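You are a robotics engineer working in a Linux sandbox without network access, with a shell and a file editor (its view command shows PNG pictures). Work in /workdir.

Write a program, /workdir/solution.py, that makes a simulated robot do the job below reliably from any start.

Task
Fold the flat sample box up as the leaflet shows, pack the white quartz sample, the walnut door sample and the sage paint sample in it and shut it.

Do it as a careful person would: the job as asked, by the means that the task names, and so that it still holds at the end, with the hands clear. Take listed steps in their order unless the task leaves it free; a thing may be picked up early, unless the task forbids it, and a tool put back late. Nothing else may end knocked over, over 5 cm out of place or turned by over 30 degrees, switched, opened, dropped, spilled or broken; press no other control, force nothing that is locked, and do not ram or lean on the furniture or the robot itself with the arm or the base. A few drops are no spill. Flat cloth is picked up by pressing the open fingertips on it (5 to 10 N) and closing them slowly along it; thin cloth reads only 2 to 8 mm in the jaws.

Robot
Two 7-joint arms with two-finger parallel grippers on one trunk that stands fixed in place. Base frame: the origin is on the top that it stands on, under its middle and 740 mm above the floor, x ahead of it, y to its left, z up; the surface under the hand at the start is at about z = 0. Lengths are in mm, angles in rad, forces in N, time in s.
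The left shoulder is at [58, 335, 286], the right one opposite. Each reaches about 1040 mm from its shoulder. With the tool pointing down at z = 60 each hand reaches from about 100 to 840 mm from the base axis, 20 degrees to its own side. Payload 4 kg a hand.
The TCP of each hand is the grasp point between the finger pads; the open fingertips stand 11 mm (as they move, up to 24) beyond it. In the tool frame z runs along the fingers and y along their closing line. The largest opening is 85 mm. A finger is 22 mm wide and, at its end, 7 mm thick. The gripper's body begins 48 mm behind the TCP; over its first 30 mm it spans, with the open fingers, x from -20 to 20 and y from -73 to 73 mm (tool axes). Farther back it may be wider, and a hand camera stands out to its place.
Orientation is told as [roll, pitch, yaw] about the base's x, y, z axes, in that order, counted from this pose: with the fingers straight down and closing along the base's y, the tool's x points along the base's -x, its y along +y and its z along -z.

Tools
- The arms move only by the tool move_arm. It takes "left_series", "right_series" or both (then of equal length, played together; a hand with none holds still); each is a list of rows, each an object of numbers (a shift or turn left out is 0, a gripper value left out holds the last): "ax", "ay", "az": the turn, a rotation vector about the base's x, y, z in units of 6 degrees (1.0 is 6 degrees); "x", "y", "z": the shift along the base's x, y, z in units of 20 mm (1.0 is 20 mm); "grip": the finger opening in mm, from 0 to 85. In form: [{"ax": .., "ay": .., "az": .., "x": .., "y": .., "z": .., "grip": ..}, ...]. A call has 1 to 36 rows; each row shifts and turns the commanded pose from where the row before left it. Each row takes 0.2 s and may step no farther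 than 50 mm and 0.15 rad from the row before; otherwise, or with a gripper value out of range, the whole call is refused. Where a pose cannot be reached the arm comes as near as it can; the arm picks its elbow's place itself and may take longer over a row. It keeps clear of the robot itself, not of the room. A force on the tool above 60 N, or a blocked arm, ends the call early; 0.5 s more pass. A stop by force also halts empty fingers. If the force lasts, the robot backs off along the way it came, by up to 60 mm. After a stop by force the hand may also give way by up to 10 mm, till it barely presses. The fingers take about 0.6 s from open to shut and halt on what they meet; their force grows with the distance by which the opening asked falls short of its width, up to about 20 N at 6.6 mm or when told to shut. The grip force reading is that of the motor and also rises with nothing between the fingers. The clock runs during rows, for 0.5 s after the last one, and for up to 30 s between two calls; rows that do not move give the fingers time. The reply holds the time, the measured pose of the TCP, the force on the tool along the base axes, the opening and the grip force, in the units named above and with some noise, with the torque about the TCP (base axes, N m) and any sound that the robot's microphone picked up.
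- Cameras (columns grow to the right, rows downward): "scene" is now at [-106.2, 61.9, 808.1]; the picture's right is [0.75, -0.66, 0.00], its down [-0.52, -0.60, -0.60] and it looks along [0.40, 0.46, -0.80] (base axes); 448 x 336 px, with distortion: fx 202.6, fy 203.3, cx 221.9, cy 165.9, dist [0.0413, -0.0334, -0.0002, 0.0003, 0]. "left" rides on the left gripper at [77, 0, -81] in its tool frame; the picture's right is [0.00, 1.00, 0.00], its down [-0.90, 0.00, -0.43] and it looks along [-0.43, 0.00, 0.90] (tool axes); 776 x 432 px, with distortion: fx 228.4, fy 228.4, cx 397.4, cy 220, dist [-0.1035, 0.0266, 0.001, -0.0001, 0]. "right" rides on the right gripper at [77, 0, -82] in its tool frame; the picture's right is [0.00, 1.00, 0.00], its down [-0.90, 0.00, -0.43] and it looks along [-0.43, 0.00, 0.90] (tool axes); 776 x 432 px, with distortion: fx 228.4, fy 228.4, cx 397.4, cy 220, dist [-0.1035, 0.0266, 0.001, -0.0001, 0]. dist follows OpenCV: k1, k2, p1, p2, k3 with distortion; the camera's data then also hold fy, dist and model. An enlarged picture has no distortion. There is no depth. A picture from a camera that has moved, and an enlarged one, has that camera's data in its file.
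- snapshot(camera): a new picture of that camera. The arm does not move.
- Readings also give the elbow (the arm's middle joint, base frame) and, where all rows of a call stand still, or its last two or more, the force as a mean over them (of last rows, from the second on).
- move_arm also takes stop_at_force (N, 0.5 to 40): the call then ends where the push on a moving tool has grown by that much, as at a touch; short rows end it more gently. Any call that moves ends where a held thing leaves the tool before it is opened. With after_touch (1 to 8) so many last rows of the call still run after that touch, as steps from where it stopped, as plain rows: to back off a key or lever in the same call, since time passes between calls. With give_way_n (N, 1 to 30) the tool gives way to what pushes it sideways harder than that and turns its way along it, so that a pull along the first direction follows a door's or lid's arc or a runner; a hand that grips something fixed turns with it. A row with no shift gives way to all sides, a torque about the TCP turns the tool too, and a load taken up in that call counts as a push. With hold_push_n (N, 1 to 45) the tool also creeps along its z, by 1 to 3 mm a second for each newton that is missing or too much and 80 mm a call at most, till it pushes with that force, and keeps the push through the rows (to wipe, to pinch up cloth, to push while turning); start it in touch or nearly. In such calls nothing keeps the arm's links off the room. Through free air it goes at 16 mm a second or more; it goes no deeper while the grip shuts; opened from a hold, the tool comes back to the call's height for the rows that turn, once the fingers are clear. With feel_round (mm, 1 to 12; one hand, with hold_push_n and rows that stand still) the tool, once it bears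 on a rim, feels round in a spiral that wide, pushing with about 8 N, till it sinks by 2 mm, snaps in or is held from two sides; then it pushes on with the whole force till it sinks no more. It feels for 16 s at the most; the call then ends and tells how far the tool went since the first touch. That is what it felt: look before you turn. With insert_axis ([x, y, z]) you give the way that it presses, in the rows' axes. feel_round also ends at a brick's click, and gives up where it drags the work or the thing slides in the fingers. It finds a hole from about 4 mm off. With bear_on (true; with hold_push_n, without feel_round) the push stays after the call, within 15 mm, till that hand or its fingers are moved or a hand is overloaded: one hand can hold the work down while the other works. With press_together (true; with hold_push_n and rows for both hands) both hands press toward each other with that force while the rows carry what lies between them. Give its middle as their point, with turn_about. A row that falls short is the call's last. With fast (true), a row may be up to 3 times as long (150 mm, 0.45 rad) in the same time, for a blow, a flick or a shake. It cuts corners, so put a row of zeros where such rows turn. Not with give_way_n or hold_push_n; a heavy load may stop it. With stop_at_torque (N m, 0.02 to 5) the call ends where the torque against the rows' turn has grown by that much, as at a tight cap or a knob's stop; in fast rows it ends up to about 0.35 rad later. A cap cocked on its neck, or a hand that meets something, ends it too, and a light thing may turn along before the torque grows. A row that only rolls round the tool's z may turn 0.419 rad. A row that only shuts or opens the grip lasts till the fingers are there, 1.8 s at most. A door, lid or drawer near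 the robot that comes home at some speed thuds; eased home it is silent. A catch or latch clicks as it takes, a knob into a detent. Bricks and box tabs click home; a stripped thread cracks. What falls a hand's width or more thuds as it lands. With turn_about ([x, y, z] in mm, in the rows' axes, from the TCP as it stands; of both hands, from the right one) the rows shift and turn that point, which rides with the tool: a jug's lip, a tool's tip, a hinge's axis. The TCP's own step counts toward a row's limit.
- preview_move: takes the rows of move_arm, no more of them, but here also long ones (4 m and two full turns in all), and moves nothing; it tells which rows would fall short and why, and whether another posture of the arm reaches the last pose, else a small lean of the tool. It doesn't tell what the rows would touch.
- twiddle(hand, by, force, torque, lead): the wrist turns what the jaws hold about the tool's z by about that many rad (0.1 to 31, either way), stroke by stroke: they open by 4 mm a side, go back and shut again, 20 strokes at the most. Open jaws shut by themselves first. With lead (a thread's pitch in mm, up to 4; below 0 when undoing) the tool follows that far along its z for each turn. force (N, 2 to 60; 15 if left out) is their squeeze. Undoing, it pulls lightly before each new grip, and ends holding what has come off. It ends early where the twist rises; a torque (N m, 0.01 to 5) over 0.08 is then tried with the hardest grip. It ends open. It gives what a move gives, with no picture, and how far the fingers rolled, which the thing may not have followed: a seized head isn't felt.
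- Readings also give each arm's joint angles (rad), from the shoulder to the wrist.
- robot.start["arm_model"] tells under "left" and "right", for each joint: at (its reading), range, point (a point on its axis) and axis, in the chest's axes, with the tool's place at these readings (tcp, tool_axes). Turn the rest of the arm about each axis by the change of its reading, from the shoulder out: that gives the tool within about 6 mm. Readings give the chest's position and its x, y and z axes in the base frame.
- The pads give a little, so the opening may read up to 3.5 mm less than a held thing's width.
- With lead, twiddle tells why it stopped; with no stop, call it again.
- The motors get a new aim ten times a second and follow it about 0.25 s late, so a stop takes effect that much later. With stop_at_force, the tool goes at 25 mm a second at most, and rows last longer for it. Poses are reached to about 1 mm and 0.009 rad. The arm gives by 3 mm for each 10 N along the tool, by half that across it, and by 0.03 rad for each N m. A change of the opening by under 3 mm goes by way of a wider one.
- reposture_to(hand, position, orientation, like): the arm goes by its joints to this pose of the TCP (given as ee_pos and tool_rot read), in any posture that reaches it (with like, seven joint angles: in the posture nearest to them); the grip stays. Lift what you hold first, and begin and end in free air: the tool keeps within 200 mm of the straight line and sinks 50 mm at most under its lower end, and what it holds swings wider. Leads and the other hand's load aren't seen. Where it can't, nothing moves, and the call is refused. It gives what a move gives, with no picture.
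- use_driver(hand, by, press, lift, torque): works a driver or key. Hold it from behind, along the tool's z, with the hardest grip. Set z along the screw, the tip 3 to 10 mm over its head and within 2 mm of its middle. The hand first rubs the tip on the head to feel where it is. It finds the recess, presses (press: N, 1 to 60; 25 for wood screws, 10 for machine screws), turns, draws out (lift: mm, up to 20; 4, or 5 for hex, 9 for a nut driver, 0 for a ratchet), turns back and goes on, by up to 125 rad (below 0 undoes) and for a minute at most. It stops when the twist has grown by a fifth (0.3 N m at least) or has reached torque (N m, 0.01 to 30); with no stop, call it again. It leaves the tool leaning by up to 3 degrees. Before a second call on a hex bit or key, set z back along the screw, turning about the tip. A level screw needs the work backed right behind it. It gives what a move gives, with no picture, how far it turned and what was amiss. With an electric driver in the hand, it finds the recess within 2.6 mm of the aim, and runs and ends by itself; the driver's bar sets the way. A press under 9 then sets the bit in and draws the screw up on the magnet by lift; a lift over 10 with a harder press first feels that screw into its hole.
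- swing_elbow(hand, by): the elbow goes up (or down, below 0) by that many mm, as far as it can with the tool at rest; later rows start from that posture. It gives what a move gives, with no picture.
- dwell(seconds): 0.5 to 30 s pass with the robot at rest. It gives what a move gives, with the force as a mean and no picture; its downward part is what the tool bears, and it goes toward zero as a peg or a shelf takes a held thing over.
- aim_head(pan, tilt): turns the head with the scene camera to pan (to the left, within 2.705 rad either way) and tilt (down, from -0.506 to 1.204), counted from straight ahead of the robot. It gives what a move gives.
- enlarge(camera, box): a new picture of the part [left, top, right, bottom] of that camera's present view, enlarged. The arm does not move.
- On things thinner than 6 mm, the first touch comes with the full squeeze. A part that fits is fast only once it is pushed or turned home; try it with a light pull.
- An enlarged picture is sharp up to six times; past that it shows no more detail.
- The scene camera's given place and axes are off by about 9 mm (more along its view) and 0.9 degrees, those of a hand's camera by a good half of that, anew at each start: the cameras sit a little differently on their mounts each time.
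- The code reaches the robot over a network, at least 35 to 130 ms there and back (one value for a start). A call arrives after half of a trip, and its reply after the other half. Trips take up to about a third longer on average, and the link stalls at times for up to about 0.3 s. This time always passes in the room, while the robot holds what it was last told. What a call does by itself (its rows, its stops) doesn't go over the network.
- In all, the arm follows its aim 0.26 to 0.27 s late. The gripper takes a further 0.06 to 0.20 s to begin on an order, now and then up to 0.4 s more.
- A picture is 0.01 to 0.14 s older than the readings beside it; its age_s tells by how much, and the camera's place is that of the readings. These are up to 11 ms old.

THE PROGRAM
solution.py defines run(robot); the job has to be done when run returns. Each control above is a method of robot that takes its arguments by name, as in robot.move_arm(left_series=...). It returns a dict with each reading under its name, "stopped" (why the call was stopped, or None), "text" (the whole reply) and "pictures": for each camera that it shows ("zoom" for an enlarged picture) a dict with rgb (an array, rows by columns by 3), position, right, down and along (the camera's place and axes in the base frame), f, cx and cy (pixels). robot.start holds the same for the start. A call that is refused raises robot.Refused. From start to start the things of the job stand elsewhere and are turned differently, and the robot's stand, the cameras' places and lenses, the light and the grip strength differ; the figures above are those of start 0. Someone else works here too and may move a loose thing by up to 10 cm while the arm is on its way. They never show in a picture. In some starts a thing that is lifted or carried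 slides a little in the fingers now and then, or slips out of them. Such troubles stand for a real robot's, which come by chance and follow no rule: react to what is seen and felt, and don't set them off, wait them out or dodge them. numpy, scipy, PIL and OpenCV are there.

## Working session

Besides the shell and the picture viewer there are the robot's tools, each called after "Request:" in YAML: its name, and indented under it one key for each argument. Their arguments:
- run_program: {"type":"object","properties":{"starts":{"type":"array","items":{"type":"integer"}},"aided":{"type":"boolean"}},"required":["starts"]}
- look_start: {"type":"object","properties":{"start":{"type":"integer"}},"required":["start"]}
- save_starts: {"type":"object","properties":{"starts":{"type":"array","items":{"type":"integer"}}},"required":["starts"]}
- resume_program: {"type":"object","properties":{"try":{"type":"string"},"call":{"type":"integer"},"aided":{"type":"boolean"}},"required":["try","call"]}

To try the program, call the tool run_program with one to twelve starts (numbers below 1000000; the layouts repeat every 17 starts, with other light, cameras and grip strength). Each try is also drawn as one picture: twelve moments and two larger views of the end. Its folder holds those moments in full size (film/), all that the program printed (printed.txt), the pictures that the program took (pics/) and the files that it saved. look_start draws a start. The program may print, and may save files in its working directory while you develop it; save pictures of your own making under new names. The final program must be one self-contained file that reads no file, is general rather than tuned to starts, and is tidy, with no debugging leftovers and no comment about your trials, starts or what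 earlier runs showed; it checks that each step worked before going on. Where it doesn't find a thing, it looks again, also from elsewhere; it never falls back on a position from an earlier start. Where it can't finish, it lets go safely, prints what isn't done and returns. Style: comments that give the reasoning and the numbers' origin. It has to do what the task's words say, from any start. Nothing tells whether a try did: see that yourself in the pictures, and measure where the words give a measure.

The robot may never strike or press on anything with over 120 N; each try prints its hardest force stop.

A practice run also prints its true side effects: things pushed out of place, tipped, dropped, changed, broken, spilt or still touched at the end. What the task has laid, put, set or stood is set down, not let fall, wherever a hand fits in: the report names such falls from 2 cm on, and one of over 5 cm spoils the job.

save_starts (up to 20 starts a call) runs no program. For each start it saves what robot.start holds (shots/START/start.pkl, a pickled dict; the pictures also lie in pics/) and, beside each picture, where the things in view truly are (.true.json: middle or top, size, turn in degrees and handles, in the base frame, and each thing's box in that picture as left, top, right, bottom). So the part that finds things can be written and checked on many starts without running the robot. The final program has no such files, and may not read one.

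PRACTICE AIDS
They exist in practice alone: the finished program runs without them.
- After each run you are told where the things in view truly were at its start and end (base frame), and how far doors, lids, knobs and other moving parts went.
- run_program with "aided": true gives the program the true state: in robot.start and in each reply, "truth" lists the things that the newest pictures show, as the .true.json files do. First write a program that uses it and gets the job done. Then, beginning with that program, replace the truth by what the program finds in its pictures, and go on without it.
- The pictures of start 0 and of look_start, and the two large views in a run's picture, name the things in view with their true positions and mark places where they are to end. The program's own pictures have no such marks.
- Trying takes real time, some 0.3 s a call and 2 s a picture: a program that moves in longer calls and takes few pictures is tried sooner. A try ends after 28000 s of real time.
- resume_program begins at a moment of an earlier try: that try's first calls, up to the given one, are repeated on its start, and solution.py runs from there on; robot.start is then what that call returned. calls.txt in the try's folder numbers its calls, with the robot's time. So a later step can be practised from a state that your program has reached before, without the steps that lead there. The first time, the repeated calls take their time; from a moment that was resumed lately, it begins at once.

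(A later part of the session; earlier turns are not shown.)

View /workdir/runs/058_start9/film.png

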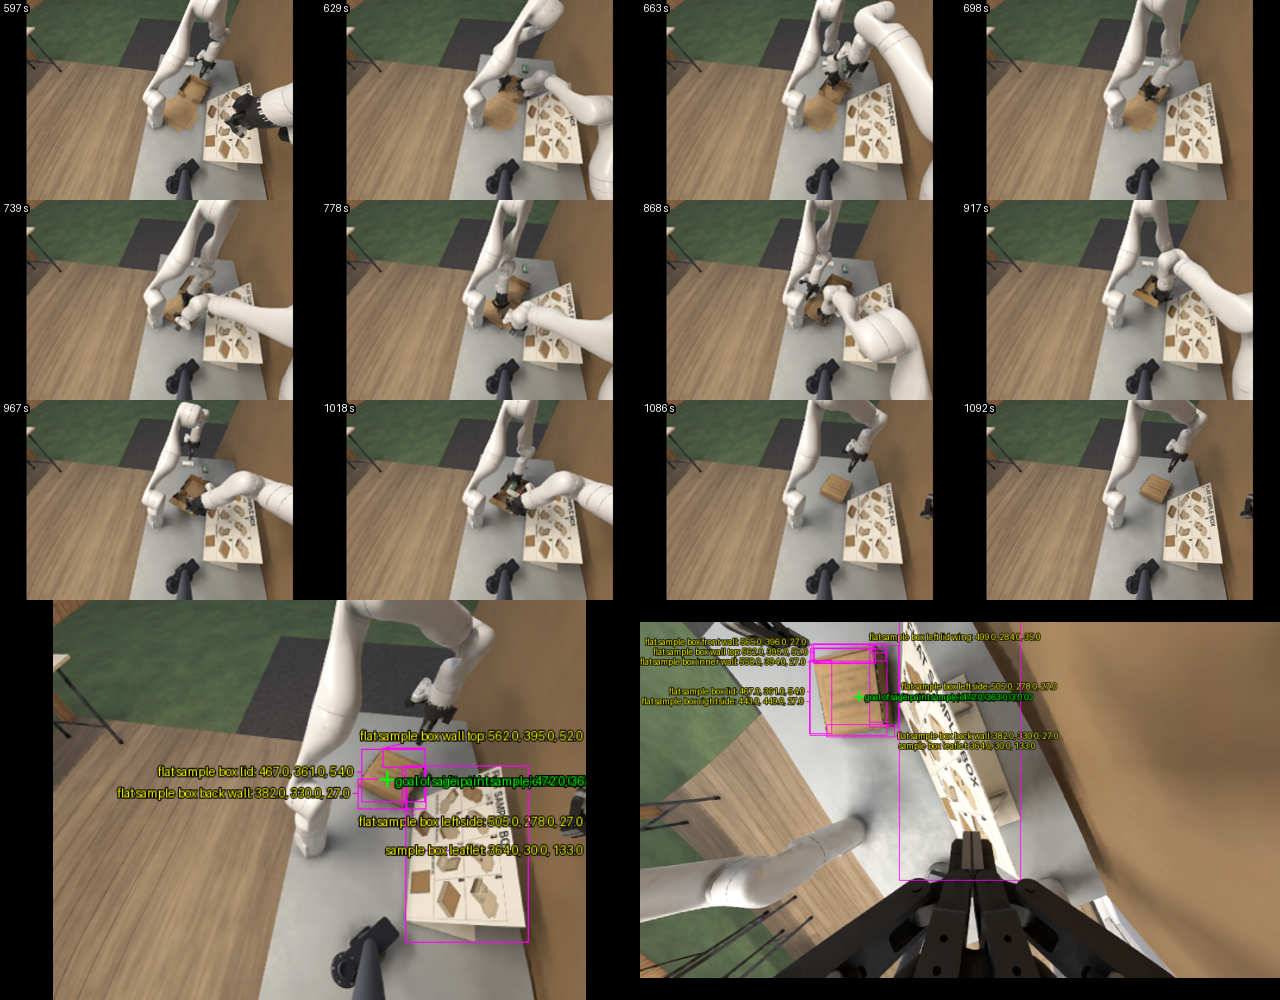

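```bash
cd /workdir && cp -r dev/src tmp/src_v2 && cat dev/src/10_geometry.py dev/src/40_plan.py; sed -n 60,200p dev/src/20_arm.py
```

```text
import itertools
import re

import cv2
import numpy as np
from scipy import ndimage, optimize, sparse, spatial
from scipy.sparse import csgraph
from scipy.spatial.transform import Rotation

HANDS = ("left", "right")
OTHER = {"left": "right", "right": "left"}
EX, EY, UP = np.eye(3)
TOOL_DOWN = np.diag([-1.0, 1.0, -1.0])  # the tool's axes where tool_rot reads zero


class Trouble(Exception):
    """A step did not work; the caller may try it again or give up."""


class OutOfReach(Trouble):
    """A step cannot be done with the box where it lies."""


# --------------------------------------------------------------------------- geometry

def unit(v):
    return v / np.maximum(np.linalg.norm(v, axis=-1, keepdims=True), 1e-9)


def turn(axis, degrees):
    """Rotation matrices about one axis, by one angle or by an array of them."""
    angle = np.radians(np.asarray(degrees, float))
    vectors = angle.reshape(-1, 1) * unit(np.asarray(axis, float))
    return Rotation.from_rotvec(vectors).as_matrix().reshape(angle.shape + (3, 3))


def rotvec(R):
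    return Rotation.from_matrix(R.reshape(-1, 3, 3)).as_rotvec().reshape(R.shape[:-2] + (3,))


def tool_axes(z, y):
    """The tool's rotation with the fingers along z, closing as nearly along y as can be."""
    z = unit(np.asarray(z, float))
    y = unit(y - z * (z @ y))
    return np.column_stack([np.cross(y, z), y, z])


def wrap(degrees, period=360.0):
    return (degrees + period / 2) % period - period / 2


def placed(place):
    """Rotation and shift of a place (x, y, yaw in degrees) on the table."""
    place = np.asarray(place, float)
    return turn(UP, place[..., 2]), place * [1.0, 1.0, 0.0]


class Solids:
    """A set of oriented boxes with rounded edges; a box with two zero sizes is a rod."""

    def __init__(self, items=()):
        self.items = list(items)  # each: middle, axes (columns), half sizes, rounding

    def __add__(self, other):
        return Solids(self.items + other.items)

    def moved(self, R, t):
        return Solids((R @ c + t, R @ A, h, r) for c, A, h, r in self.items)

    def distance(self, points):
        """How far each point is from the nearest solid (zero, less the rounding, inside)."""
        flat = np.ascontiguousarray(points.reshape(-1, 3).T, np.float32)
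        best = np.full(flat.shape[1], 1e4, np.float32)
        for c, A, half, rounding in self.items:
            q = np.abs(np.float32(A.T) @ flat - np.float32(A.T @ c)[:, None])
            q = np.maximum(q - np.float32(half)[:, None], 0)
            np.minimum(best, np.sqrt((q * q).sum(0)) - rounding, out=best)
        return best.reshape(points.shape[:-1])


def solid(middle, half, axes=np.eye(3), rounding=0.0):
    return np.asarray(middle, float), axes, np.asarray(half, float), rounding


def gap_between(a, radii_a, b, radii_b):
    """Smallest gap between sphere sets a (n, s, 3) and b (m, t, 3), as an n by m table."""
    fa, fb = np.float32(a.reshape(-1, 3)), np.float32(b.reshape(-1, 3))
    squared = (fa * fa).sum(1)[:, None] + (fb * fb).sum(1) - 2 * fa @ fb.T
    gaps = np.sqrt(np.maximum(squared, 0)).reshape(a.shape[:2] + b.shape[:2])
    gaps -= np.float32(radii_b)
    return (gaps.min(3) - np.float32(radii_a)[:, None]).min(1)


# --------------------------------------------------------------------------- planning

SWIVELS = (0.0, -0.45, 0.45)  # elbow places that are tried, in rad from its highest
MARGIN = 8.0  # least room (mm) between the spheres and the furniture, or to a joint's limit
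ARM_GAP = 14.0  # least room between the two arms
HOLD_FORCE = 40.0  # N with which one hand holds the box down, if its arm can bear that
FAIR_SCORE = 30.0  # below this score of a step, the hands lean far or have little room

# The robot's own fixed parts: the arms' columns, the head's foot, its bracket, pole and head.
ROBOT_BODY = Solids([
    solid((60, 330, 145), (0, 0, 145), rounding=52),
    solid((60, -330, 145), (0, 0, 145), rounding=52),
    solid((0, 0, 30), (0, 0, 30), rounding=50),
    solid((-9, 0, 105), (76, 20, 15), rounding=10),
    solid((-79, 0, 452), (0, 0, 357), turn(EY, -13.1), 34),
    solid((-150, 0, 790), (0, 0, 0), rounding=150)])


def on_places(points, places):
    """Points of the box's frame in the room, for any batch of places."""
    R, t = placed(places)
    return points @ np.swapaxes(R, -1, -2) + t[..., None, :]


class Room:
    """What stands still: the furniture, the robot's body, and the table's free edges."""

    def __init__(self, furniture, edges):
        self.furniture, self.solids = furniture, furniture + ROBOT_BODY
        self.edges = np.array(edges, float)  # each: outward normal (x, y), distance from the origin

    def on_table(self, points):
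        return (self.edges[:, 2] - points[..., :2] @ self.edges[:, :2].T).min(-1)

    def box_gap(self, points, places):
        """Room between the box and all this. Flat card passes under the robot's feet."""
        high = points[points[:, 2] > 6]
        gap = self.furniture.distance(on_places(points, places)).min(-1)
        return np.minimum(gap, ROBOT_BODY.distance(on_places(high, places)).min(-1, initial=1e3))


def densify(P, R, opening, step, angle=0.13):
    """Cuts a path of poses into steps of at most `step` mm and `angle` rad, without the first."""
    opening = np.broadcast_to(np.asarray(opening, float), len(P))
    parts = [[], [], []]
    for k in range(1, len(P)):
        swing = rotvec(R[k] @ R[k - 1].T)
        count = int(np.ceil(max(np.linalg.norm(P[k] - P[k - 1]) / step,
                                np.linalg.norm(swing) / angle, 1)))
        t = np.arange(1, count + 1) / count
        parts[0].append(P[k - 1] + t[:, None] * (P[k] - P[k - 1]))
        parts[1].append(Rotation.from_rotvec(t[:, None] * swing).as_matrix() @ R[k - 1])
        parts[2].append(opening[k - 1] + t * (opening[k] - opening[k - 1]))
    return [np.concatenate(part) for part in parts]


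class Ways:
    """The ways in which a hand could make one stroke: its key poses, in the frame of the work.

    `make(*choice)` gives the poses and openings for each of `choices`, (cost, choice) pairs.
    Ways in which the hand would meet the table or `beside` are left out at once.
    """

    def __init__(self, make, choices, beside=Solids(), room=3.0):
        choices, self.beside = list(choices), beside
        P, R, opening = (np.array(a, float) for a in zip(*(make(*c) for _, c in choices)))
        balls = hand_spheres(P, R, opening)
        free = np.minimum(beside.distance(balls), balls[..., 2]) - HAND_RADII
        keep = np.flatnonzero(free[..., FINGER_SPHERES:].min((1, 2)) > room)
        self.P, self.R, self.opening, self.balls = P[keep], R[keep], opening[keep], balls[keep]
        self.tips = self.P + TIP * self.R[..., 2]
        self.cost = np.array([choices[i][0] for i in keep], float)
        self.choices = [choices[i][1] for i in keep]

    def rate(self, arm, place, room, raised, margin):
        """The ways open to an arm, best first: their numbers, swivels, scores and spheres."""
        R, t = placed(place)
        P, rot = self.P @ R.T + t, R @ self.R
        span = np.linalg.norm(P - arm.hand * rot[..., 2] - arm.shoulder, axis=-1)
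        index = np.flatnonzero(((span > 243 + margin) & (span < 722 - margin)).all(1))
        balls = self.balls[index] @ R.T + t
        free = (room.distance(balls) - HAND_RADII).min((1, 2), initial=1e3)
        index, balls, free = (a[free > margin] for a in (index, balls, free))
        found = []
        for swivel in SWIVELS:
            wrist, elbow, spare = arm.elbow(P[index], rot[index], swivel)
            links = arm.link_spheres(wrist, elbow)
            clear = np.minimum((room + raised).distance(links), links[..., 2]) - LINK_RADII
            least = np.minimum(free, np.minimum(clear.min(2), spare).min(1, initial=1e3))
            score = np.minimum(least, 30) - self.cost[index] - 8 * abs(swivel)
            found.append([a[least > margin] for a in (
                index, np.full(len(index), swivel), score, np.concatenate([balls, links], -2))])
        found = [np.concatenate(a) for a in zip(*found)]
        order = np.argsort(-found[2], kind="stable")
        return [a[order] for a in found]

    def path(self, index, place):
        R, t = placed(place)
        return self.P[index] @ R.T + t, R @ self.R[index], self.opening[index]


class Step:
    """One piece of work: what the working hand does, and where the other may hold the box down."""

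    def __init__(self, work, hold, stages, footing, shove=None, workers=HANDS):
        self.work, self.hold, self.workers = work, hold, workers
        self.raised = raised_solids(stages[0])  # standing panels, which the arms have to pass
        self.points = np.vstack([box_points(angles, 40.0) for angles in stages])
        self.footing = footing  # points that have to be over the table
        self.shove = shove  # the force (box's frame) that the work puts on the box, if it matters

    def rate_work(self, arms, worker, place, room, margin):
        return self.work.rate(arms[worker], place, room, self.raised.moved(*placed(place)), margin)

    def spare_hold(self, arm, place, ways, holds):
        """By how much (N) friction outdoes the shove, for these ways and holds.

        The table and the holding fingers each hold 0.4 of the push; less off the shove's line,
        since the box then turns.
        """
        size = np.linalg.norm(self.shove)
        across = np.cross(UP, self.shove / size)
        offset = np.abs(self.work.tips[ways, 1, None] - self.hold.tips[holds, -1]) @ np.abs(across)
        push = np.minimum(arm.bearable(on_places(self.hold.P[holds, -1], place)), HOLD_FORCE)
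        return 0.8 * push / (1 + offset / 110) - size

    def pairs(self, arms, place, room, margin=MARGIN):
        """Who does what and how, best first: (score, worker, way, swivel, hold, swivel)."""
        raised = self.raised.moved(*placed(place))
        found = []
        for worker in self.workers:
            ways, swivels, scores, balls = self.rate_work(arms, worker, place, room, margin)
            if not len(ways):
                continue
            if self.hold is None:
                found += [(s + 55, worker, w, v, None, None)
                          for w, v, s in zip(ways, swivels, scores)]
                continue
            holds = self.hold.rate(arms[OTHER[worker]], place, room, raised, margin)
            if not len(holds[0]):
                continue
            # A spread of each hand's ways is compared, to keep the table of gaps small.
            mine, theirs = spread(len(ways), 10), spread(len(holds[0]), 60)
            swept = balls[mine].reshape(len(mine), -1, 3)
            gaps = gap_between(swept, np.tile(RADII, balls.shape[1]), holds[3][theirs, -1], RADII)
            total = scores[mine, None] + holds[2][theirs] + 0.5 * np.minimum(gaps, 50)
            fits = gaps > ARM_GAP + margin - MARGIN
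            if self.shove is not None:
                spare = self.spare_hold(arms[OTHER[worker]], place, ways[mine], holds[0][theirs])
                total, fits = total - 2 * np.clip(10 - spare, 0, None), fits & (spare > 1)
            for i, j in zip(*np.nonzero(fits)):
                found.append((total[i, j], worker, ways[mine[i]], swivels[mine[i]],
                              holds[0][theirs[j]], holds[1][theirs[j]]))
        return sorted(found, key=lambda pair: -pair[0])

    def score(self, arms, place, room, margin=MARGIN):
        """How well the step can be done with the box in this place; None if not at all."""
        if (room.box_gap(self.points, place) < margin - 4
                or room.on_table(on_places(self.footing, place)).min() < margin):
            return None
        pairs = self.pairs(arms, place, room.solids, margin)
        return pairs[0][0] if pairs else None


def spread(count, most):
    """At most `most` indices below `count`, thickest near the start."""
    if count <= most:
        return np.arange(count)
    t = np.arange(most)
    return t + ((count - most) * (t / (most - 1)) ** 2).astype(int)


def posture_room(arm, q, opening, around, working=False):
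    """Least room (mm) of postures to the table, `around`, the joints' ends and the arm itself."""
    balls = arm.spheres(q, opening)
    height = balls[..., 2].copy()
    if working:
        height[..., :len(HAND_RADII)] = 1e3  # the hand's own height is part of the stroke
    free = np.minimum(around.distance(balls), height) - RADII
    hand, upper = balls[..., :len(HAND_RADII) - 2, None, :], balls[..., None, -len(UPPER_ARM):, :]
    own = np.linalg.norm(hand - upper, axis=-1) - HAND_RADII[:-2, None] - RADII[-len(UPPER_ARM):]
    return np.minimum(np.minimum(free.min(-1), own.min((-1, -2))), arm.joint_room(q) + MARGIN / 2)


def arm_solids(arm, q, opening):
    """An arm at rest as an obstacle to the other one."""
    return Solids(solid(c, (0, 0, 0), rounding=r + ARM_GAP - MARGIN)
                  for c, r in zip(arm.spheres(q, opening), RADII))


def joint_line(a, b, step=0.05):
    return np.linspace(a, b, int(np.abs(b - a).max() / step) + 2)


def find_route(arm, start, goal, room_of, rng):
    """Joint waypoints round everything that room_of sees, or None: two trees grown to meet."""
    ends = room_of(np.array([start, goal])) - 1.5

    def free(a, b):
        # Away from its ends a route keeps twice the usual room, since it is driven fast.
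        line = joint_line(a, b)
        gone = np.stack([np.abs(line - q).max(1) for q in (start, goal)], 1)
        return (room_of(line) > np.minimum(ends + 40 * gone, 2 * MARGIN).min(1)).all()

    def raised(q, by):
        _, _, P, R = arm.forward(q)
        P = P + np.linspace(0, by, 8)[:, None] * UP
        return arm.follow(q, P, np.broadcast_to(R, (8, 3, 3)))[0][-1]

    if free(start, goal):
        return [start, goal]
    trees = [[(start, None)], [(goal, None)]]
    for tree in trees:  # straight up is nearly always the way out
        for by in (70, 70, 80, 80):
            higher = raised(tree[-1][0], by)
            if free(tree[-1][0], higher):
                tree.append((higher, len(tree) - 1))

    def branch(tree, i):
        return [] if i is None else branch(tree, tree[i][1]) + [tree[i][0]]

    def meeting():
        for i, j in sorted(itertools.product(*(range(len(t)) for t in trees)), key=sum):
            yield i, j
        for n in range(900):
            side = n % 2
            aim = start + rng.random() * (goal - start) + rng.normal(0, 0.3 + n / 600, 7)
            near = int(np.argmin([np.abs(q - aim).max() for q, _ in trees[side]]))
            base = trees[side][near][0]
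            new = base + (aim - base) * min(1, 0.5 / np.abs(aim - base).max())
            if free(base, new):
                trees[side].append((new, near))
                other = int(np.argmin([np.abs(q - new).max() for q, _ in trees[1 - side]]))
                yield (other, len(trees[1]) - 1) if side else (len(trees[0]) - 1, other)

    for i, j in meeting():
        if free(trees[0][i][0], trees[1][j][0]):
            route = branch(trees[0], i) + branch(trees[1], j)[::-1]
            short = [0]
            while short[-1] < len(route) - 1:
                short.append(next(k for k in range(len(route) - 1, short[-1], -1)
                                  if k == short[-1] + 1 or free(route[short[-1]], route[k])))
            return [route[k] for k in short]
    return None


class Slides:
    """All the places to which the box can be slid from where it lies, and the shortest ways."""

    CELL, TURN = 20.0, 7.5
    ARM = 3.5  # mm of travel that count as much as a degree of turn
    FLOOR = np.array([(x, y, 0) for x in (-60, 60) for y in (-60, 60)], float)

    def __init__(self, room, angles, place):
        self.room, self.points = room, box_points(angles, 36.0)
        count = np.array([61, 61, round(360 / self.TURN)])
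        origin = (30, 30, 0)
        cells = np.stack(np.indices(count), -1) - origin
        self.places = (place + cells * [self.CELL, self.CELL, self.TURN]).reshape(-1, 3)
        self.coarse = (cells % 2 == 0).all(-1).ravel()
        self.start = np.ravel_multi_index(origin, count)
        middles = self.places * [1, 1, 0]
        maybe = np.flatnonzero((room.on_table(middles) > 60)
                               & (room.furniture.distance(middles) > FLOOR_Y))
        self.gaps = np.full(len(self.places), -1.0)
        for part in np.array_split(maybe, len(maybe) // 4000 + 1):
            self.gaps[part] = self.gap(self.places[part])
        self.gaps[self.start] = max(self.gaps[self.start], 5.0)
        toll = 1 + np.clip(30 - self.gaps, 0, None) ** 2 / 60
        number, rows, columns, costs = np.arange(len(toll)).reshape(count), [], [], []
        for move in itertools.product((-1, 0, 1), repeat=3):
            if move > (0, 0, 0):
                inner = (slice(1, -1), slice(1, -1))
                a, b = number[inner].ravel(), np.roll(number, move, (0, 1, 2))[inner].ravel()
                free = np.minimum(self.gaps[a], self.gaps[b]) > 4
                length = np.linalg.norm(np.multiply(move, [self.CELL, self.CELL, self.TURN * self.ARM]))
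                rows.append(a[free])
                columns.append(b[free])
                costs.append(length * (toll[a[free]] + toll[b[free]]) / 2)
        graph = sparse.csr_matrix((np.concatenate(costs), (np.concatenate(rows), np.concatenate(columns))),
                                  shape=(len(toll),) * 2)
        self.costs, self.before = csgraph.dijkstra(graph, False, self.start, True)

    def gap(self, places):
        footing = self.room.on_table(on_places(self.FLOOR, places)).min(-1)
        return np.minimum(self.room.box_gap(self.points, places), footing)

    def line(self, a, b):
        size = np.linalg.norm((b - a) * [1, 1, self.ARM])
        return np.linspace(a, b, int(size / 15) + 2)

    def path(self, index):
        """The way to a place, straightened and finely cut."""
        cells = [index]
        while cells[0] != self.start:
            cells.insert(0, self.before[cells[0]])
        places = self.places[cells]
        places[:, 2] = np.degrees(np.unwrap(np.radians(places[:, 2])))
        path, i = [places[:1]], 0
        while i < len(cells) - 1:
            j = next(j for j in range(len(cells) - 1, i, -1) if j == i + 1
                     or self.gap(self.line(places[i], places[j])).min()
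                     > min(self.gaps[cells[i:j + 1]].min() - 2, 22))
            path.append(self.line(places[i], places[j])[1:])
            i = j
        return np.vstack(path)

    def best_for(self, steps, arms, elsewhere):
        """The place that suits the first step and as many after it as can be, or None."""
        def rate(index):
            scores = []
            for step in steps:
                score = step.score(arms, self.places[index], self.room, 2 * MARGIN)
                if score is None or scores and score < FAIR_SCORE:
                    break
                scores.append(score)
            if not scores:
                return None
            return 7 * len(scores) + min(scores) + np.mean(scores) / 2 - self.costs[index] / 60

        reached = np.isfinite(self.costs) & (self.gaps > 14) & (self.costs >= 50 * elsewhere)
        worth = {i: rate(i) for i in np.flatnonzero(reached & self.coarse)}
        for _ in range(2):  # then the finer cells round the best ones
            found = sorted((i for i in worth if worth[i] is not None), key=worth.get)
            for best in found[-3:]:
                apart = np.abs(self.places - self.places[best])
                near = (apart[:, :2].max(1) < 1.5 * self.CELL) & (np.abs(wrap(apart[:, 2])) < 1.5 * self.TURN)
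                worth.update({i: rate(i) for i in np.flatnonzero(near & reached) if i not in worth})
        return max((i for i in worth if worth[i] is not None), key=worth.get, default=None)
        self.foot, self.offsets, self.tool = points[0], np.diff(points, axis=0), tool
        self.signs = np.sign(axes.sum(1))  # the joints turn about z and y by turns
        self.limits = np.array(model["range"], float)
        self.shoulder = np.array([points[0, 0], points[0, 1], points[1, 2]])
        self.upper, self.fore, self.hand = np.diff(points[[1, 3, 5, 7], 2])

    def forward(self, q):
        """Points on the joints' axes, these axes, and the TCP's position and rotation."""
        q = np.asarray(q, float) * self.signs
        X, Y, Z = (np.broadcast_to(e, q.shape[:-1] + (3,)) for e in np.eye(3))
        at, points, axes = self.foot + 0 * X, [], []
        for i in range(7):
            c, s = np.cos(q[..., i, None]), np.sin(q[..., i, None])
            points.append(at)
            axes.append((Y if i % 2 else Z) * self.signs[i])
            if i % 2:
                X, Z = c * X - s * Z, s * X + c * Z
            else:
                X, Y = c * X + s * Y, c * Y - s * X
            at = at + X * self.offsets[i, 0] + Y * self.offsets[i, 1] + Z * self.offsets[i, 2]
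        return np.stack(points, -2), np.stack(axes, -2), at, np.stack([X, Y, Z], -1) @ self.tool

    def step(self, q, P, R):
        """One least-motion step toward a pose, which is how the robot picks its elbow's place."""
        points, axes, at, rot = self.forward(q)
        J = np.concatenate([np.cross(axes, at[..., None, :] - points) / 1000, axes], -1)
        twist = 0.5 * np.cross(rot, np.broadcast_to(R, rot.shape), axis=-2).sum(-1)
        error = np.concatenate([(P - at) / 1000, twist], -1)
        gain = np.linalg.solve(np.swapaxes(J, -1, -2) @ J + 2e-5 * np.eye(6), error[..., None])
        return q + np.clip((J @ gain)[..., 0], -0.4, 0.4), np.abs(error).max(-1)

    def follow(self, q, P, R):
        """Joint angles along a finely cut tool path (batch, k, ...), and where it kept to it."""
        path, kept = [], []
        for k in range(P.shape[-2]):
            for _ in range(3):
                q, error = self.step(q, P[..., k, :], R[..., k, :, :])
            path.append(q)
            kept.append(error < 0.004)
        return np.stack(path, -2), np.stack(kept, -1)

    def elbow(self, P, R, swivel):
        """Wrist, elbow, and the room (mm) left to the limits of the elbow and wrist joints."""
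        wrist = P - self.hand * R[..., 2]
        span = np.linalg.norm(wrist - self.shoulder, axis=-1, keepdims=True)
        line = (wrist - self.shoulder) / span
        along = np.minimum((self.upper ** 2 - self.fore ** 2 + span ** 2) / (2 * span), self.upper)
        high = unit(UP - line * line[..., 2:])
        aside = np.cos(swivel) * high + np.sin(swivel) * np.cross(line, high)
        elbow = self.shoulder + along * line + np.sqrt(np.maximum(
            self.upper ** 2 - along ** 2, 0)) * aside
        bend = np.arccos(np.clip((unit(wrist - elbow) * R[..., 2]).sum(-1), -1, 1))
        span = span[..., 0]
        # The folded elbow holds the wrist 243 mm from the shoulder, the straight one 735 mm.
        room = np.minimum(np.minimum(span - 243, 722 - span), (self.limits[5, 1] - bend) * 150)
        return wrist, elbow, room

    def postures(self, P, R, swivel):
        """The two sets of joint angles (wrist flipped or not) for one pose and elbow place."""
        wrist, elbow, _ = self.elbow(P, R, swivel)
        upper, fore = unit(elbow - self.shoulder), unit(wrist - elbow)
        a1, a2 = np.arctan2(upper[1], upper[0]), np.arccos(upper[2])
        if upper[:2] @ (wrist - self.shoulder)[:2] < 0:  # the upper arm leans back
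            a1, a2 = a1 + np.pi, -a2
        F = Rotation.from_euler("ZY", [a1, a2]).as_matrix()
        f = F.T @ fore
        a3, a4 = np.arctan2(f[1], f[0]), np.arccos(np.clip(f[2], -1, 1))
        M = (F @ Rotation.from_euler("ZY", [a3, a4]).as_matrix()).T @ R @ self.tool.T
        a5, a6 = np.arctan2(M[1, 2], M[0, 2]), np.arccos(np.clip(M[2, 2], -1, 1))
        a7 = np.arctan2(M[2, 1], -M[2, 0])
        q = np.array([[a1, a2, a3, a4, a5, a6, a7], [a1, a2, a3, a4, a5 + np.pi, -a6, a7 + np.pi]])
        q = wrap(q * self.signs, 2 * np.pi)
        for _ in range(5):  # takes up the links' small sideways offsets
            q, _ = self.step(q, P, R)
        return q

    def link_spheres(self, wrist, elbow):
        wrist, elbow = wrist[..., None, :], elbow[..., None, :]
        return np.concatenate([wrist + FOREARM[:, None] * (elbow - wrist),
                               elbow + UPPER_ARM[:, None] * (self.shoulder - elbow)], -2)

    def spheres(self, q, opening):
        points, _, P, R = self.forward(q)
        links = self.link_spheres(points[..., 5, :], points[..., 3, :])
        return np.concatenate([hand_spheres(P, R, opening), links], -2)

    def give(self, q):
        """The matrices that turn a force on the TCP into its shift: of the joints, and in all."""
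        points, axes, at, rot = self.forward(q)
        J = np.cross(axes, at - points)
        joints = J.T @ (JOINT_GIVE[:, None] * J)
        return joints, joints + rot @ np.diag(TOOL_GIVE) @ rot.T

    def bearable(self, P):
        """Roughly the most that the arm can press down with there: the shoulder and elbow give."""
        levers = ((P - self.shoulder)[..., :2] ** 2).sum(-1) + 350 ** 2
        return MOST_GIVE / (JOINT_GIVE[0] * levers)

    def joint_room(self, q):
        """Room to the nearest joint limit, as mm at 150 mm from the joint."""
        return 150 * np.minimum(q - self.limits[:, 0], self.limits[:, 1] - q).min(-1)
```

```bash
cd /workdir && cat dev/src/65_crew.py dev/mock.py dev/truthroom.py | cut -c1-260
```

```text
# --------------------------------------------------------------------------- the two hands at work

class Crew:
    """Brings the hands to their places at the box, and the box and the samples to theirs."""

    def __init__(self, robot):
        self.hands = Hands(robot)
        self.arms = self.hands.arms
        self.seen = Eyes(self.hands)
        self.rng = np.random.default_rng(0)
        self.holder = None  # the hand that holds the box

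    # ---- getting into place

    def box_solids(self):
        return raised_solids(self.seen.angles).moved(*placed(self.seen.place))

    def obstacles(self, but=None):
        return self.seen.room.solids + self.seen.sample_solids(but)

    def around(self, hand):
        """Everything that this arm has to pass, the other arm too."""
        other = OTHER[hand]
        return (self.obstacles() + self.box_solids()
                + arm_solids(self.arms[other], self.hands.joints(other), self.hands.grip[other]))

    def in_room(self, poses):
        """Poses of the box's frame in the robot's."""
        turned, shift = placed(self.seen.place)
        return poses[0] @ turned.T + shift, turned @ poses[1], poses[2]

    def posture_for(self, hand, poses, swivel, around):
        """A posture from which the arm, left to itself, goes through the poses; and its spheres."""
        arm = self.arms[hand]
        starts = arm.postures(poses[0][0], poses[1][0], swivel)
        P, R, opening = densify(*poses, 20.0, 0.1)
        paths, kept = arm.follow(starts, P, R)
        room = posture_room(arm, paths, opening, around, working=True).min(1)
        good = np.flatnonzero(kept.all(1) & (room > MARGIN / 2) & (arm.joint_room(starts) > MARGIN))
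        if not len(good):
            return None
        best = min(good, key=lambda i: np.abs(starts[i] - self.hands.joints(hand)).max())
        return starts[best], arm.spheres(paths[best], opening)

    def let_go(self):
        """Takes the holding hand off the box."""
        if self.holder:
            hand, self.holder = self.holder, None
            self.hands.aim[hand] = self.hands.pose(hand)
            at = self.hands.aim[hand][0]
            self.hands.must_move(hand, at + np.outer([6, 55], UP))
            self.note("let go", hand)
            self.hands.must_move(hand, at + HOVER * UP)

    def rest_postures(self, hand):
        """Postures with the elbow high and the hand hanging, turned to all sides but the back."""
        signs, roll = self.arms[hand].signs, self.hands.joints(hand)[6]
        return np.array([np.r_[np.array([a, lift, 0, bend, 0, 2.9 - bend - lift]) * signs[:6],
                               np.clip(roll, -2.6, 2.6)]
                         for a in np.radians(range(-120, 121, 15))
                         for lift, bend in ((0.0, 1.5), (-0.35, 1.75))])

    def make_way(self, hand, swept):
        """Moves an idle arm out of the spheres that the other one is going to sweep."""
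        arm, now = self.arms[hand], self.hands.joints(hand)
        rests = np.vstack([now, self.rest_postures(hand)])
        swept = swept.reshape(1, -1, 3)
        gaps = gap_between(arm.spheres(rests, self.hands.grip[hand]), RADII, swept,
                           np.tile(RADII, swept.shape[1] // len(RADII)))[:, 0]
        if gaps[0] > 2 * ARM_GAP:
            return
        room = posture_room(arm, rests, self.hands.grip[hand], self.around(hand))
        cost = np.abs(rests - now).max(1) - np.minimum(gaps, 200) / 200 - np.minimum(room, 60) / 60
        for i in np.argsort(cost):
            if i and gaps[i] > 3 * ARM_GAP and room[i] > 2 * MARGIN:
                if self.hands.travel(hand, rests[i], self.around(hand), self.rng):
                    return
        raise Trouble(f"the {hand} arm finds no place to wait in")

    def keep_off(self, hand, points):
        """Moves an idle arm away if the box is going to pass through these points near it."""
        balls = self.arms[hand].spheres(self.hands.joints(hand), self.hands.grip[hand])
        points = points.reshape(1, -1, 3)
        if gap_between(balls[None], RADII, points, np.zeros(points.shape[1]))[0, 0] < 2 * MARGIN:
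            self.make_way(hand, np.concatenate([balls[None]] * 2))

    def go_to(self, hand, posture, opening):
        """Travels there; if the other arm is idle and bars the way, it steps aside first."""
        other, arm = OTHER[hand], self.arms[hand]
        if self.holder != other:
            self.make_way(other, arm.spheres(posture, opening))
        if self.hands.travel(hand, posture, self.around(hand), self.rng, opening):
            return
        if self.holder != other:
            self.make_way(other, arm.spheres(joint_line(self.hands.joints(hand), posture), opening))
            if self.hands.travel(hand, posture, self.around(hand), self.rng, opening):
                return
        raise Trouble(f"the {hand} arm finds no route")

    def join(self, ways, rated, least=-np.inf):
        """Brings the free hand to the start of one of its rated ways, while the holding hand
        stays where it is; tells which way, or None."""
        hand, place = OTHER[self.holder], self.seen.place
        holding = self.arms[self.holder].spheres(self.hands.joints(self.holder),
                                                 self.hands.grip[self.holder])[None]
        numbers, swivels, scores, balls = rated
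        if not len(numbers):
            return None
        gaps = gap_between(balls.reshape(len(balls), -1, 3), np.tile(RADII, balls.shape[1]),
                           holding, RADII)[:, 0]
        order = np.argsort(-scores - np.minimum(gaps, 40) / 2)
        for i in order[((gaps > ARM_GAP / 2) & (scores > least))[order]][:10]:
            found = self.posture_for(hand, ways.path(numbers[i], place), swivels[i], self.obstacles())
            if (found and gap_between(found[1], RADII, holding, RADII).min() > ARM_GAP / 2
                    and self.hands.travel(hand, found[0], self.around(hand), self.rng,
                                          ways.opening[numbers[i], 0])):
                return numbers[i]
        return None

    def hold_suits(self, step):
        """Whether the holding hand can stay where it is for this step."""
        if (not self.holder or step.hold is None or self.hands.force(self.holder)[2] < 18
                or step.shove is not None and np.linalg.norm(step.shove) > 10):
            return False
        R, t = placed(self.seen.place)
        P, rot = self.hands.pose(self.holder)
        spots = step.hold.tips[:, -1]
        balls = (self.arms[self.holder].spheres(self.hands.joints(self.holder), 0) - t) @ R
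        return (np.linalg.norm(spots - R.T @ (P + TIP * rot[:, 2] - t), axis=1).min() < 20
                and (step.hold.beside.distance(balls) - RADII)[FINGER_SPHERES:].min() > 6)

    def take_places(self, step):
        """Puts one hand on the box and the other at the start of its stroke; returns that hand
        and the choice of its way."""
        room, place = self.obstacles(), self.seen.place
        pairs = step.pairs(self.arms, place, room)
        if self.hold_suits(step) and pairs:
            hand = OTHER[self.holder]
            best = max(step.rate_work(self.arms, h, place, room, MARGIN)[2].max(initial=-1e3)
                       for h in HANDS)
            way = self.join(step.work, step.rate_work(self.arms, hand, place, room, MARGIN), best - 14)
            if way is not None:
                self.seen.look(hand)
                return hand, step.work.choices[way]
        self.let_go()
        postures = {}

        def posture(hand, ways, way, swivel):
            key = hand, id(ways), way, swivel
            if key not in postures and len(postures) < 40:
                postures[key] = self.posture_for(hand, ways.path(way, place), swivel, room)
            return postures.get(key)

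        for _, hand, way, swivel, hold, hold_swivel in pairs:
            work = posture(hand, step.work, way, swivel)
            if not work:
                continue
            if hold is None:
                self.make_way(OTHER[hand], work[1])
                self.keep_off(OTHER[hand], on_places(step.points, place))
                break
            press = posture(OTHER[hand], step.hold, hold, hold_swivel)
            if press and gap_between(work[1], RADII, press[1], RADII).min() > ARM_GAP / 2:
                self.go_to(OTHER[hand], press[0], 0)
                self.seen.look(OTHER[hand])
                self.press(OTHER[hand], step.hold, hold)
                break
        else:
            raise OutOfReach("the arms cannot get at it")
        self.go_to(hand, work[0], step.work.opening[way, 0])
        self.seen.look(hand)
        return hand, step.work.choices[way]

    def press(self, hand, ways, way):
        P, R, _ = ways.path(way, self.seen.place)
        self.hands.must_move(hand, [P[0], P[1] + 10 * UP], R[0], step=30.0)
        self.hands.must_move(hand, P[1] + UP, step=5.0)
        self.holder = hand
        self.hold_down()

    def hold_down(self, sideways=np.zeros(3)):
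        force = self.hands.bear_down(self.holder, HOLD_FORCE, 8, sideways, bear_on=True)
        self.note("bear", self.holder)
        if force < 14:
            raise Trouble("the holding hand does not bear on the box")

    # ---- sliding the box

    def shift_box(self, steps, elsewhere):
        """Slides the box to where the first of these steps, and more if possible, can be done."""
        self.let_go()
        slides = Slides(self.seen.room, self.seen.angles, self.seen.place)
        best = slides.best_for(steps, self.arms, elsewhere)
        if best == slides.start:
            return
        if best is None:
            raise Trouble("there is no place on the table where the arms can get at it")
        path = slides.path(best)
        self.trace("slide", path[0], path[-1], len(path))
        self.clear(on_places(slides.points, path), path[-1])
        for _ in range(6):
            path = path[self.slide(path, slides.points):]
            if len(path) == 1:
                return
        raise Trouble("the box could not be slid all the way")

    def slide(self, path, points):
        """Takes the box by a standing wall along as much of the path as one grip allows; tells
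        how many places it passed."""
        angles, room = self.seen.angles, self.obstacles()
        walls = [side + " side" for side in SIDES if angles.get(side + " side", 0) > 70]
        walls += ["front wall"] * (angles.get("wall top", 0) > 75)
        turned, shift = placed(path)
        found = []
        for wall, hand in itertools.product(walls, HANDS):
            ways = jaw_ways(wall, grip_lines(wall, angles), (0, -45, 45),
                            raised_solids(angles, without=ROLL if wall in ROLL else [wall]))
            arm = self.arms[hand]
            numbers, swivels, scores, _ = (a[:24] for a in ways.rate(
                arm, path[0], room, self.box_solids(), MARGIN))
            if not len(numbers):
                continue
            starts = np.vstack([arm.postures(*(a[0] for a in ways.path(n, path[0])[:2]), swivel)
                                for n, swivel in zip(numbers, swivels)])
            numbers, scores = np.repeat(numbers, 2), np.repeat(scores, 2)
            P = np.einsum("kij,nj->nki", turned, ways.P[numbers, -1]) + shift
            R = turned @ ways.R[numbers, -1][:, None]
            down = P[:, :1] + np.array([54.0, 36.0, 18.0])[:, None] * UP
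            q, kept = arm.follow(starts, np.concatenate([down, P], 1),
                                 np.concatenate([R[:, :1]] * 3 + [R], 1))
            free = posture_room(arm, q, 48.0, room, working=True)
            passed = np.cumprod(kept & (free > MARGIN), 1).sum(1) - 4
            for i in np.flatnonzero((passed > 0) & (arm.joint_room(starts) > MARGIN)):
                worth = (6 * passed[i] + 40 * (passed[i] == len(path) - 1) + scores[i] / 2
                         - 4 * np.abs(starts[i] - self.hands.joints(hand)).max())
                found.append((worth, hand, ways, numbers[i], starts[i], q[i, :passed[i] + 4]))
        if not found:
            raise Trouble("no hand can take the box by a wall")
        _, hand, ways, way, posture, q = max(found, key=lambda grip: grip[0])
        path = path[:len(q) - 3]
        self.make_way(OTHER[hand], self.arms[hand].spheres(q[::2], 48.0))
        self.keep_off(OTHER[hand], on_places(points, path[::3]))
        self.go_to(hand, posture, ways.opening[way, 0])
        self.seen.look(hand)
        P, R, opening = ways.path(way, self.seen.place)
        self.hands.must_move(hand, P[:2], R[:2], opening[:2], step=20.0)
        self.hands.must_move(hand, P[2], R[2], 0)
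        self.hands.wait(hand, 3)
        self.note("gripped", hand)
        if self.hands.width(hand) < 0.8:
            raise Trouble("the jaws missed the wall")
        turned, shift = placed(path)
        P, R = turned @ ways.P[way, -1] + shift, turned @ ways.R[way, -1]
        self.hands.must_move(hand, P, R, 0)
        self.note("slid", hand)
        self.seen.place = path[-1]
        self.hands.set_grip(hand, 40)
        self.hands.must_move(hand, P[-1] + (HOVER - 20) * UP, step=25.0)
        self.seen.look(hand)
        return len(path) - 1

    # ---- carrying samples

    def loose(self):
        return [name for name in BERTHS if name not in self.packed]

    def clear(self, points, place):
        """Carries aside the samples that lie near these points, which the box is going to pass."""
        points = points.reshape(-1, 3)
        for name in self.loose():
            body = Solids([sample_solid(self.seen.samples[name])])
            if body.distance(points * [1, 1, 0]).min() < 25:
                self.put_aside(name, points, place)

    def put_aside(self, name, points, place):
        """Puts a sample down on a free spot as far as can be from the box's coming place."""
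        room = self.seen.room
        spots = np.stack(np.meshgrid(*[np.arange(-900.0, 901, 30)] * 2, [0.0]), -1).reshape(-1, 3)
        spots = spots[(room.on_table(spots) > 70) & (room.solids.distance(spots + 10 * UP) > 100)
                      & (self.seen.sample_solids(name).distance(spots) > 85)]
        points = np.vstack([points, on_places(box_points(self.seen.angles), self.seen.place)])
        apart = spatial.cKDTree(points[:, :2]).query(spots[:, :2])[0]
        worth = np.minimum(apart, 160) + np.minimum(np.linalg.norm(spots[:, :2] - place[:2], axis=1), 520) / 2
        here = self.seen.samples[name]
        worth -= np.linalg.norm(spots[:, :2] - here[:2], axis=1) / 8
        for hand in self.takers(name):
            span = np.linalg.norm((spots - self.arms[hand].shoulder)[:, :2], axis=1)
            usable = np.flatnonzero((apart > 75) & (span > 290) & (span < 680))
            for i in usable[np.argsort(-worth[usable])][:12]:
                for yaw in (here[2], here[2] + 90):
                    if self.carry(name, hand, np.array([*spots[i, :2], yaw]), 0.0, GRASP_LEANS, 70.0):
                        return
        raise Trouble(f"there is no place to put the {name} aside")

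    def take_ways(self, name, leans=GRASP_LEANS):
        beside = self.seen.sample_solids(name) + self.box_solids()
        return grasp_ways(self.seen.samples[name], 0.0, 72.0, beside, leans)

    def takers(self, name):
        """The hands that can take a sample up, the better one first."""
        ways = self.take_ways(name)
        scores = {hand: ways.rate(self.arms[hand], np.zeros(3), self.seen.room.solids,
                                  self.box_solids(), MARGIN)[2].max(initial=-1e3) for hand in HANDS}
        return sorted((hand for hand in HANDS if scores[hand] > -1e3), key=scores.get, reverse=True)

    def carry_line(self, name, goal, floor, via):
        """Places and heights of a sample on its way: low, but over whatever lies between."""
        start = self.seen.samples[name]
        corners = np.array([start[:2], via, goal[:2]])
        gone = np.r_[0, np.cumsum(np.linalg.norm(np.diff(corners, axis=0), axis=1) + 1)]
        t = np.linspace(0, 1, int(np.hypot(gone[-1], 2 * (goal - start)[2]) / 15) + 3)
        line = np.column_stack([*(np.interp(t, gone / gone[-1], c) for c in corners.T),
                                start[2] + t * (goal - start)[2]])
        body = on_places(np.array(list(itertools.product((-52, -26, 0, 26, 52), (-36, 0, 36), [0]))), line)
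        around = self.obstacles(name) + self.box_solids()
        levels = np.array([16.0, 34.0, 67.0])
        free = np.array([np.minimum(around.distance(body + z * UP),
                                    around.distance(body + (z + 25) * UP)).min(1) > 11 for z in levels])
        if not free[-1].all():
            return None
        heights = ndimage.maximum_filter1d(levels[free.argmax(0)], 5, mode="nearest")
        return np.vstack([line[0], line, line[-1]]), np.r_[0, heights, floor]

    def carry(self, name, hand, goal, floor, leans, release):
        """Takes a sample to `goal` on a floor of that height; False if this hand cannot."""
        arm, around = self.arms[hand], self.seen.room.solids

        def poses(line, heights, lean, flip):
            P, R = grasp_pose(lean, flip)
            turned, shift = placed(line)
            return turned @ P + shift + heights[:, None] * UP, turned @ R

        ways = self.take_ways(name, leans)
        numbers, swivels, _, _ = ways.rate(arm, np.zeros(3), around, self.box_solids(), MARGIN)
        start = self.seen.samples[name]
        least = start[2] + wrap(goal[2] - start[2], 180)
        ends = (least, least - 180 * np.sign(least - start[2]))
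        ring = np.vstack([(turn(UP, np.arange(0, 360, 30.0)) @ EX)[:, :2] * r for r in (170, 260)])
        vias = np.vstack([(start + goal)[:2] / 2, goal[:2] + ring, start[:2] + ring])
        vias = vias[np.argsort(np.linalg.norm(vias - start[:2], axis=1)
                               + np.linalg.norm(vias - goal[:2], axis=1))]
        box, tries = self.box_solids(), 0
        for via, yaw in itertools.product(vias, ends):
            route, found = self.carry_line(name, np.array([*goal[:2], yaw]), floor, via), None
            for way, swivel in list(zip(numbers, swivels))[:8] if route else ():
                P, R = poses(*route, *ways.choices[way])
                keys = (np.vstack([ways.P[way, 0], P, P[-1] + HOVER * UP]),
                        np.concatenate([R[:1], R, R[-1:]]), np.full(len(P) + 2, 56.0))
                balls = hand_spheres(*keys)
                if (arm.elbow(*keys[:2], swivel)[2].min() > MARGIN
                        and (box.distance(balls) - HAND_RADII)[:, FINGER_SPHERES:].min() > -3
                        and (around.distance(balls) - HAND_RADII).min() > MARGIN):
                    found, tries = self.posture_for(hand, keys, swivel, around), tries + 1
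                    if found:
                        break
            if found or tries > 30:
                break
        if not found:
            return False
        self.let_go()
        self.make_way(OTHER[hand], found[1][::2])
        self.go_to(hand, found[0], 72.0)
        self.seen.look(hand)
        hands = self.hands
        if np.linalg.norm(self.seen.samples[name][:2] - start[:2]) > 25:
            raise Trouble(f"the {name} has been moved")
        self.seen.samples[name][2] = start[2] + wrap(self.seen.samples[name][2] - start[2], 180)
        P, R = poses(*self.carry_line(name, np.array([*goal[:2], yaw]), floor, via) or route,
                     *ways.choices[way])
        hands.must_move(hand, [P[0] + 45 * UP, P[0]], R[0], 72, step=18.0)
        hands.set_grip(hand, 0)
        self.note("grasped", hand)
        if abs(hands.width(hand) - 2 * SAMPLE_HALF[1] + 1.5) > 4:
            raise Trouble(f"the jaws did not shut on the {name}")
        hands.must_move(hand, np.vstack([P[1:-1], P[-1] + 7 * UP]), R[1:], step=18.0)
        self.note("carried", hand)
        hands.move(hand, P[-1] - 4 * UP, step=4.0, stop_at_force=4.0)
        self.note("down", hand)
        hands.set_grip(hand, release)
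        self.seen.samples[name] = np.array([*goal[:2], yaw])
        hands.must_move(hand, P[-1] + HOVER * UP, step=25.0)
        self.seen.look(hand)
        return True
"""Kinematic stand-in for the robot: catches code errors and planning dead ends offline."""
import os; os.environ['OMP_NUM_THREADS']=os.environ['OPENBLAS_NUM_THREADS']='1'
import pickle, json, sys, time
os.chdir('/workdir/tmp')
src = open('/workdir/solution.py').read()
G = {'__name__': 'solution'}; exec(compile(src, '/workdir/solution.py', 'exec'), G); globals().update({k: v for k, v in G.items() if k != '__name__'})
class Mock:
    class Refused(Exception): pass
    def __init__(s, k):
        s.start = pickle.load(open(f'/workdir/shots/{k}/start.pkl', 'rb')); s.T = {}
        for c in ('scene', 'left', 'right'):
            for x in json.load(open(f'/workdir/shots/{k}/pics/000_{c}.true.json'))['things']: s.T[x['name']] = x
        s.start['truth'] = list(s.T.values()); s.start.setdefault('text', '')
        s.arms = {h: Arm(s.start, h) for h in HANDS}; s.q = {h: np.array(s.start[h+'_joint angles']) for h in HANDS}
        s.w = {h: 85. for h in HANDS}; s.F = {h: np.zeros(3) for h in HANDS}; s.t = 0; s.calls = 0
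    def set(s, name, a):
        n = 'flat sample box '+name; s.T[n] = {**s.T.get(n, {'name': n}), 'now': a}
    def reply(s, stopped=None):
        s.calls += 1; r = {'stopped': stopped, 'text': stopped or '', 'time_s': s.t, 'truth': list(s.T.values()), 'pictures': {}}
        for h in HANDS:
            _, _, P, R = s.arms[h].forward(s.q[h])
            r.update({h+'_ee_pos': P, h+'_tool_rot': Rotation.from_matrix(R@TOOL_DOWN).as_euler('xyz'), h+'_joint angles': s.q[h], h+'_ft_force': s.F[h], h+'_grip_width': s.w[h]})
        return r
    def move_arm(s, left_series=None, right_series=None, **o):
        why = None
        for h, rows in (('left', left_series), ('right', right_series)):
            if not rows: continue
            assert len(rows) <= 36
            _, _, P, R = s.arms[h].forward(s.q[h])
            for r in rows:
                d = 20*np.array([r.get(k, 0) for k in 'xyz']); v = np.radians(6)*np.array([r.get('a'+k, 0) for k in 'xyz'])
                assert np.linalg.norm(d) <= 50 and np.linalg.norm(v) <= 0.15 or o.get('fast'), (d, v)
                P = P+d; R = Rotation.from_rotvec(v).as_matrix()@R
                for _ in range(6): s.q[h], e = s.arms[h].step(s.q[h], P, R)
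                if e > 0.004 or s.arms[h].joint_room(s.q[h]) < 0: why = 'out of reach (mock)'
                if 'grip' in r: assert 0 <= r['grip'] <= 85; s.w[h] = r['grip'] or s.held
            s.F[h] = UP*o.get('hold_push_n', 0)
        s.t += 0.2*len(left_series or right_series)+0.6
        return s.reply(why or ('touch' if 'stop_at_force' in o and s.touch else None))
    touch = False; held = 0
    def reposture_to(s, hand, position, orientation, like):
        s.t += 0.8+2.86*np.abs(np.array(like)-s.q[hand]).max(); s.q[hand] = np.array(like); return s.reply()
    def snapshot(s, camera): return s.reply()
    def dwell(s, seconds): s.t += seconds; return s.reply()
def install(m):
    """Lets the mock's world follow what the program means to do."""
    if not hasattr(Job, '_do'): Job._do, Job._slide, Job._carry = Job.do, Job.slide, Job.carry
    out = []
    def do(self, index, *a):
        kind, name = STEPS[index]
        try: Job._do(self, index, *a)
        except Trouble as t: out.append(f'!!{kind} {name}: {t}'); raise
        for n, v in after(kind, name, self.seen.angles).items(): m.set(n, v)
        self.hands.reply = m.reply(); self.seen.update(); out.append(f"{kind[:2]}{(self.holder or '-')[0]}{m.t:.0f}")
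    def look(s, hand):
        b = m.T['flat sample box']
        m.T['flat sample box'] = {**b, 'centre': [*s.place[:2], 2], 'yaw': s.place[2] + 90}
        for n, v in s.samples.items(): m.T[n] = {**m.T[n], 'centre': [*v[:2], 10], 'yaw': v[2]}
        s.hands.reply = m.reply(); s.update()
    def slide(self, *a):
        m.held = 3; r = Job._slide(self, *a); m.held = 0; x, y, w = self.seen.place
        out.append(f'[{(x+y)*.707:.0f},{(x-y)*.707:.0f},{wrap(w-45):.0f}]' if self.seen.wall_d < 500 else f'[{x:.0f},{y:.0f},{w:.0f}]'); return r
    def carry(self, name, hand, *a):
        m.held = 47; r = Job._carry(self, name, hand, *a); m.held = 0
        if r: out.append(f'({name[:2]}{hand[0]})')
        return r
    Job.do, Job.slide, Job.carry, TrueEyes.look = do, slide, carry, look
    Job.lift_edge = lambda *a: True
    return out
if __name__ == '__main__':
    for k in map(int, sys.argv[1:]):
        m = Mock(k); G['TRUTH'].clear(); G['LAST'].clear(); t0 = time.time(); out = install(m)
        G['run'](m); print(k, ' '.join(out), f'calls {m.calls} cpu {time.time()-t0:.0f}', flush=True)
def truth_room(T):
    lf = T['sample box leaflet']; yaw = lf['yaw']
    # table yaw: 45 or 0
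    A = abs(wrap(yaw-45,180)) < 22
    n = np.array([.7071,-.7071,0]) if A else EX
    c = np.array([*lf['centre'][:2],0.]); Ry = turn(UP,yaw)
    if Ry[:,1]@n < 0: Ry = turn(UP,yaw+180)
    d = 395 if A else 575
    ax = np.column_stack([n,np.cross(UP,n),UP])
    items=[solid(n*(d+500),(500,3000,3000),ax)]
    tilt=np.degrees(np.arctan2(96,265))
    for s in (-1,1):
        items.append(solid(c+Ry@[0,s*48,132],(210,0,141),Ry@turn(EX,s*tilt),3))
    return Room(Solids(items), [(-.7071,.7071,285),(.7071,.7071,940),(-.7071,-.7071,100)] if A else [(-1,0,105),(0,1,425),(0,-1,500)]), n, d
KNOWN = {3: [{'name': 'white quartz sample', 'centre': [264.0, 208.0, 10.0], 'yaw': -141.0}, {'name': 'walnut door sample', 'centre': [393.0, -60.0, 10.0], 'yaw': 54.0}, {'name': 'sage paint sample', 'centre': [452.0, 88.0, 10.0], 'yaw': -3.0}, {'name': 'sampl
START = None
```

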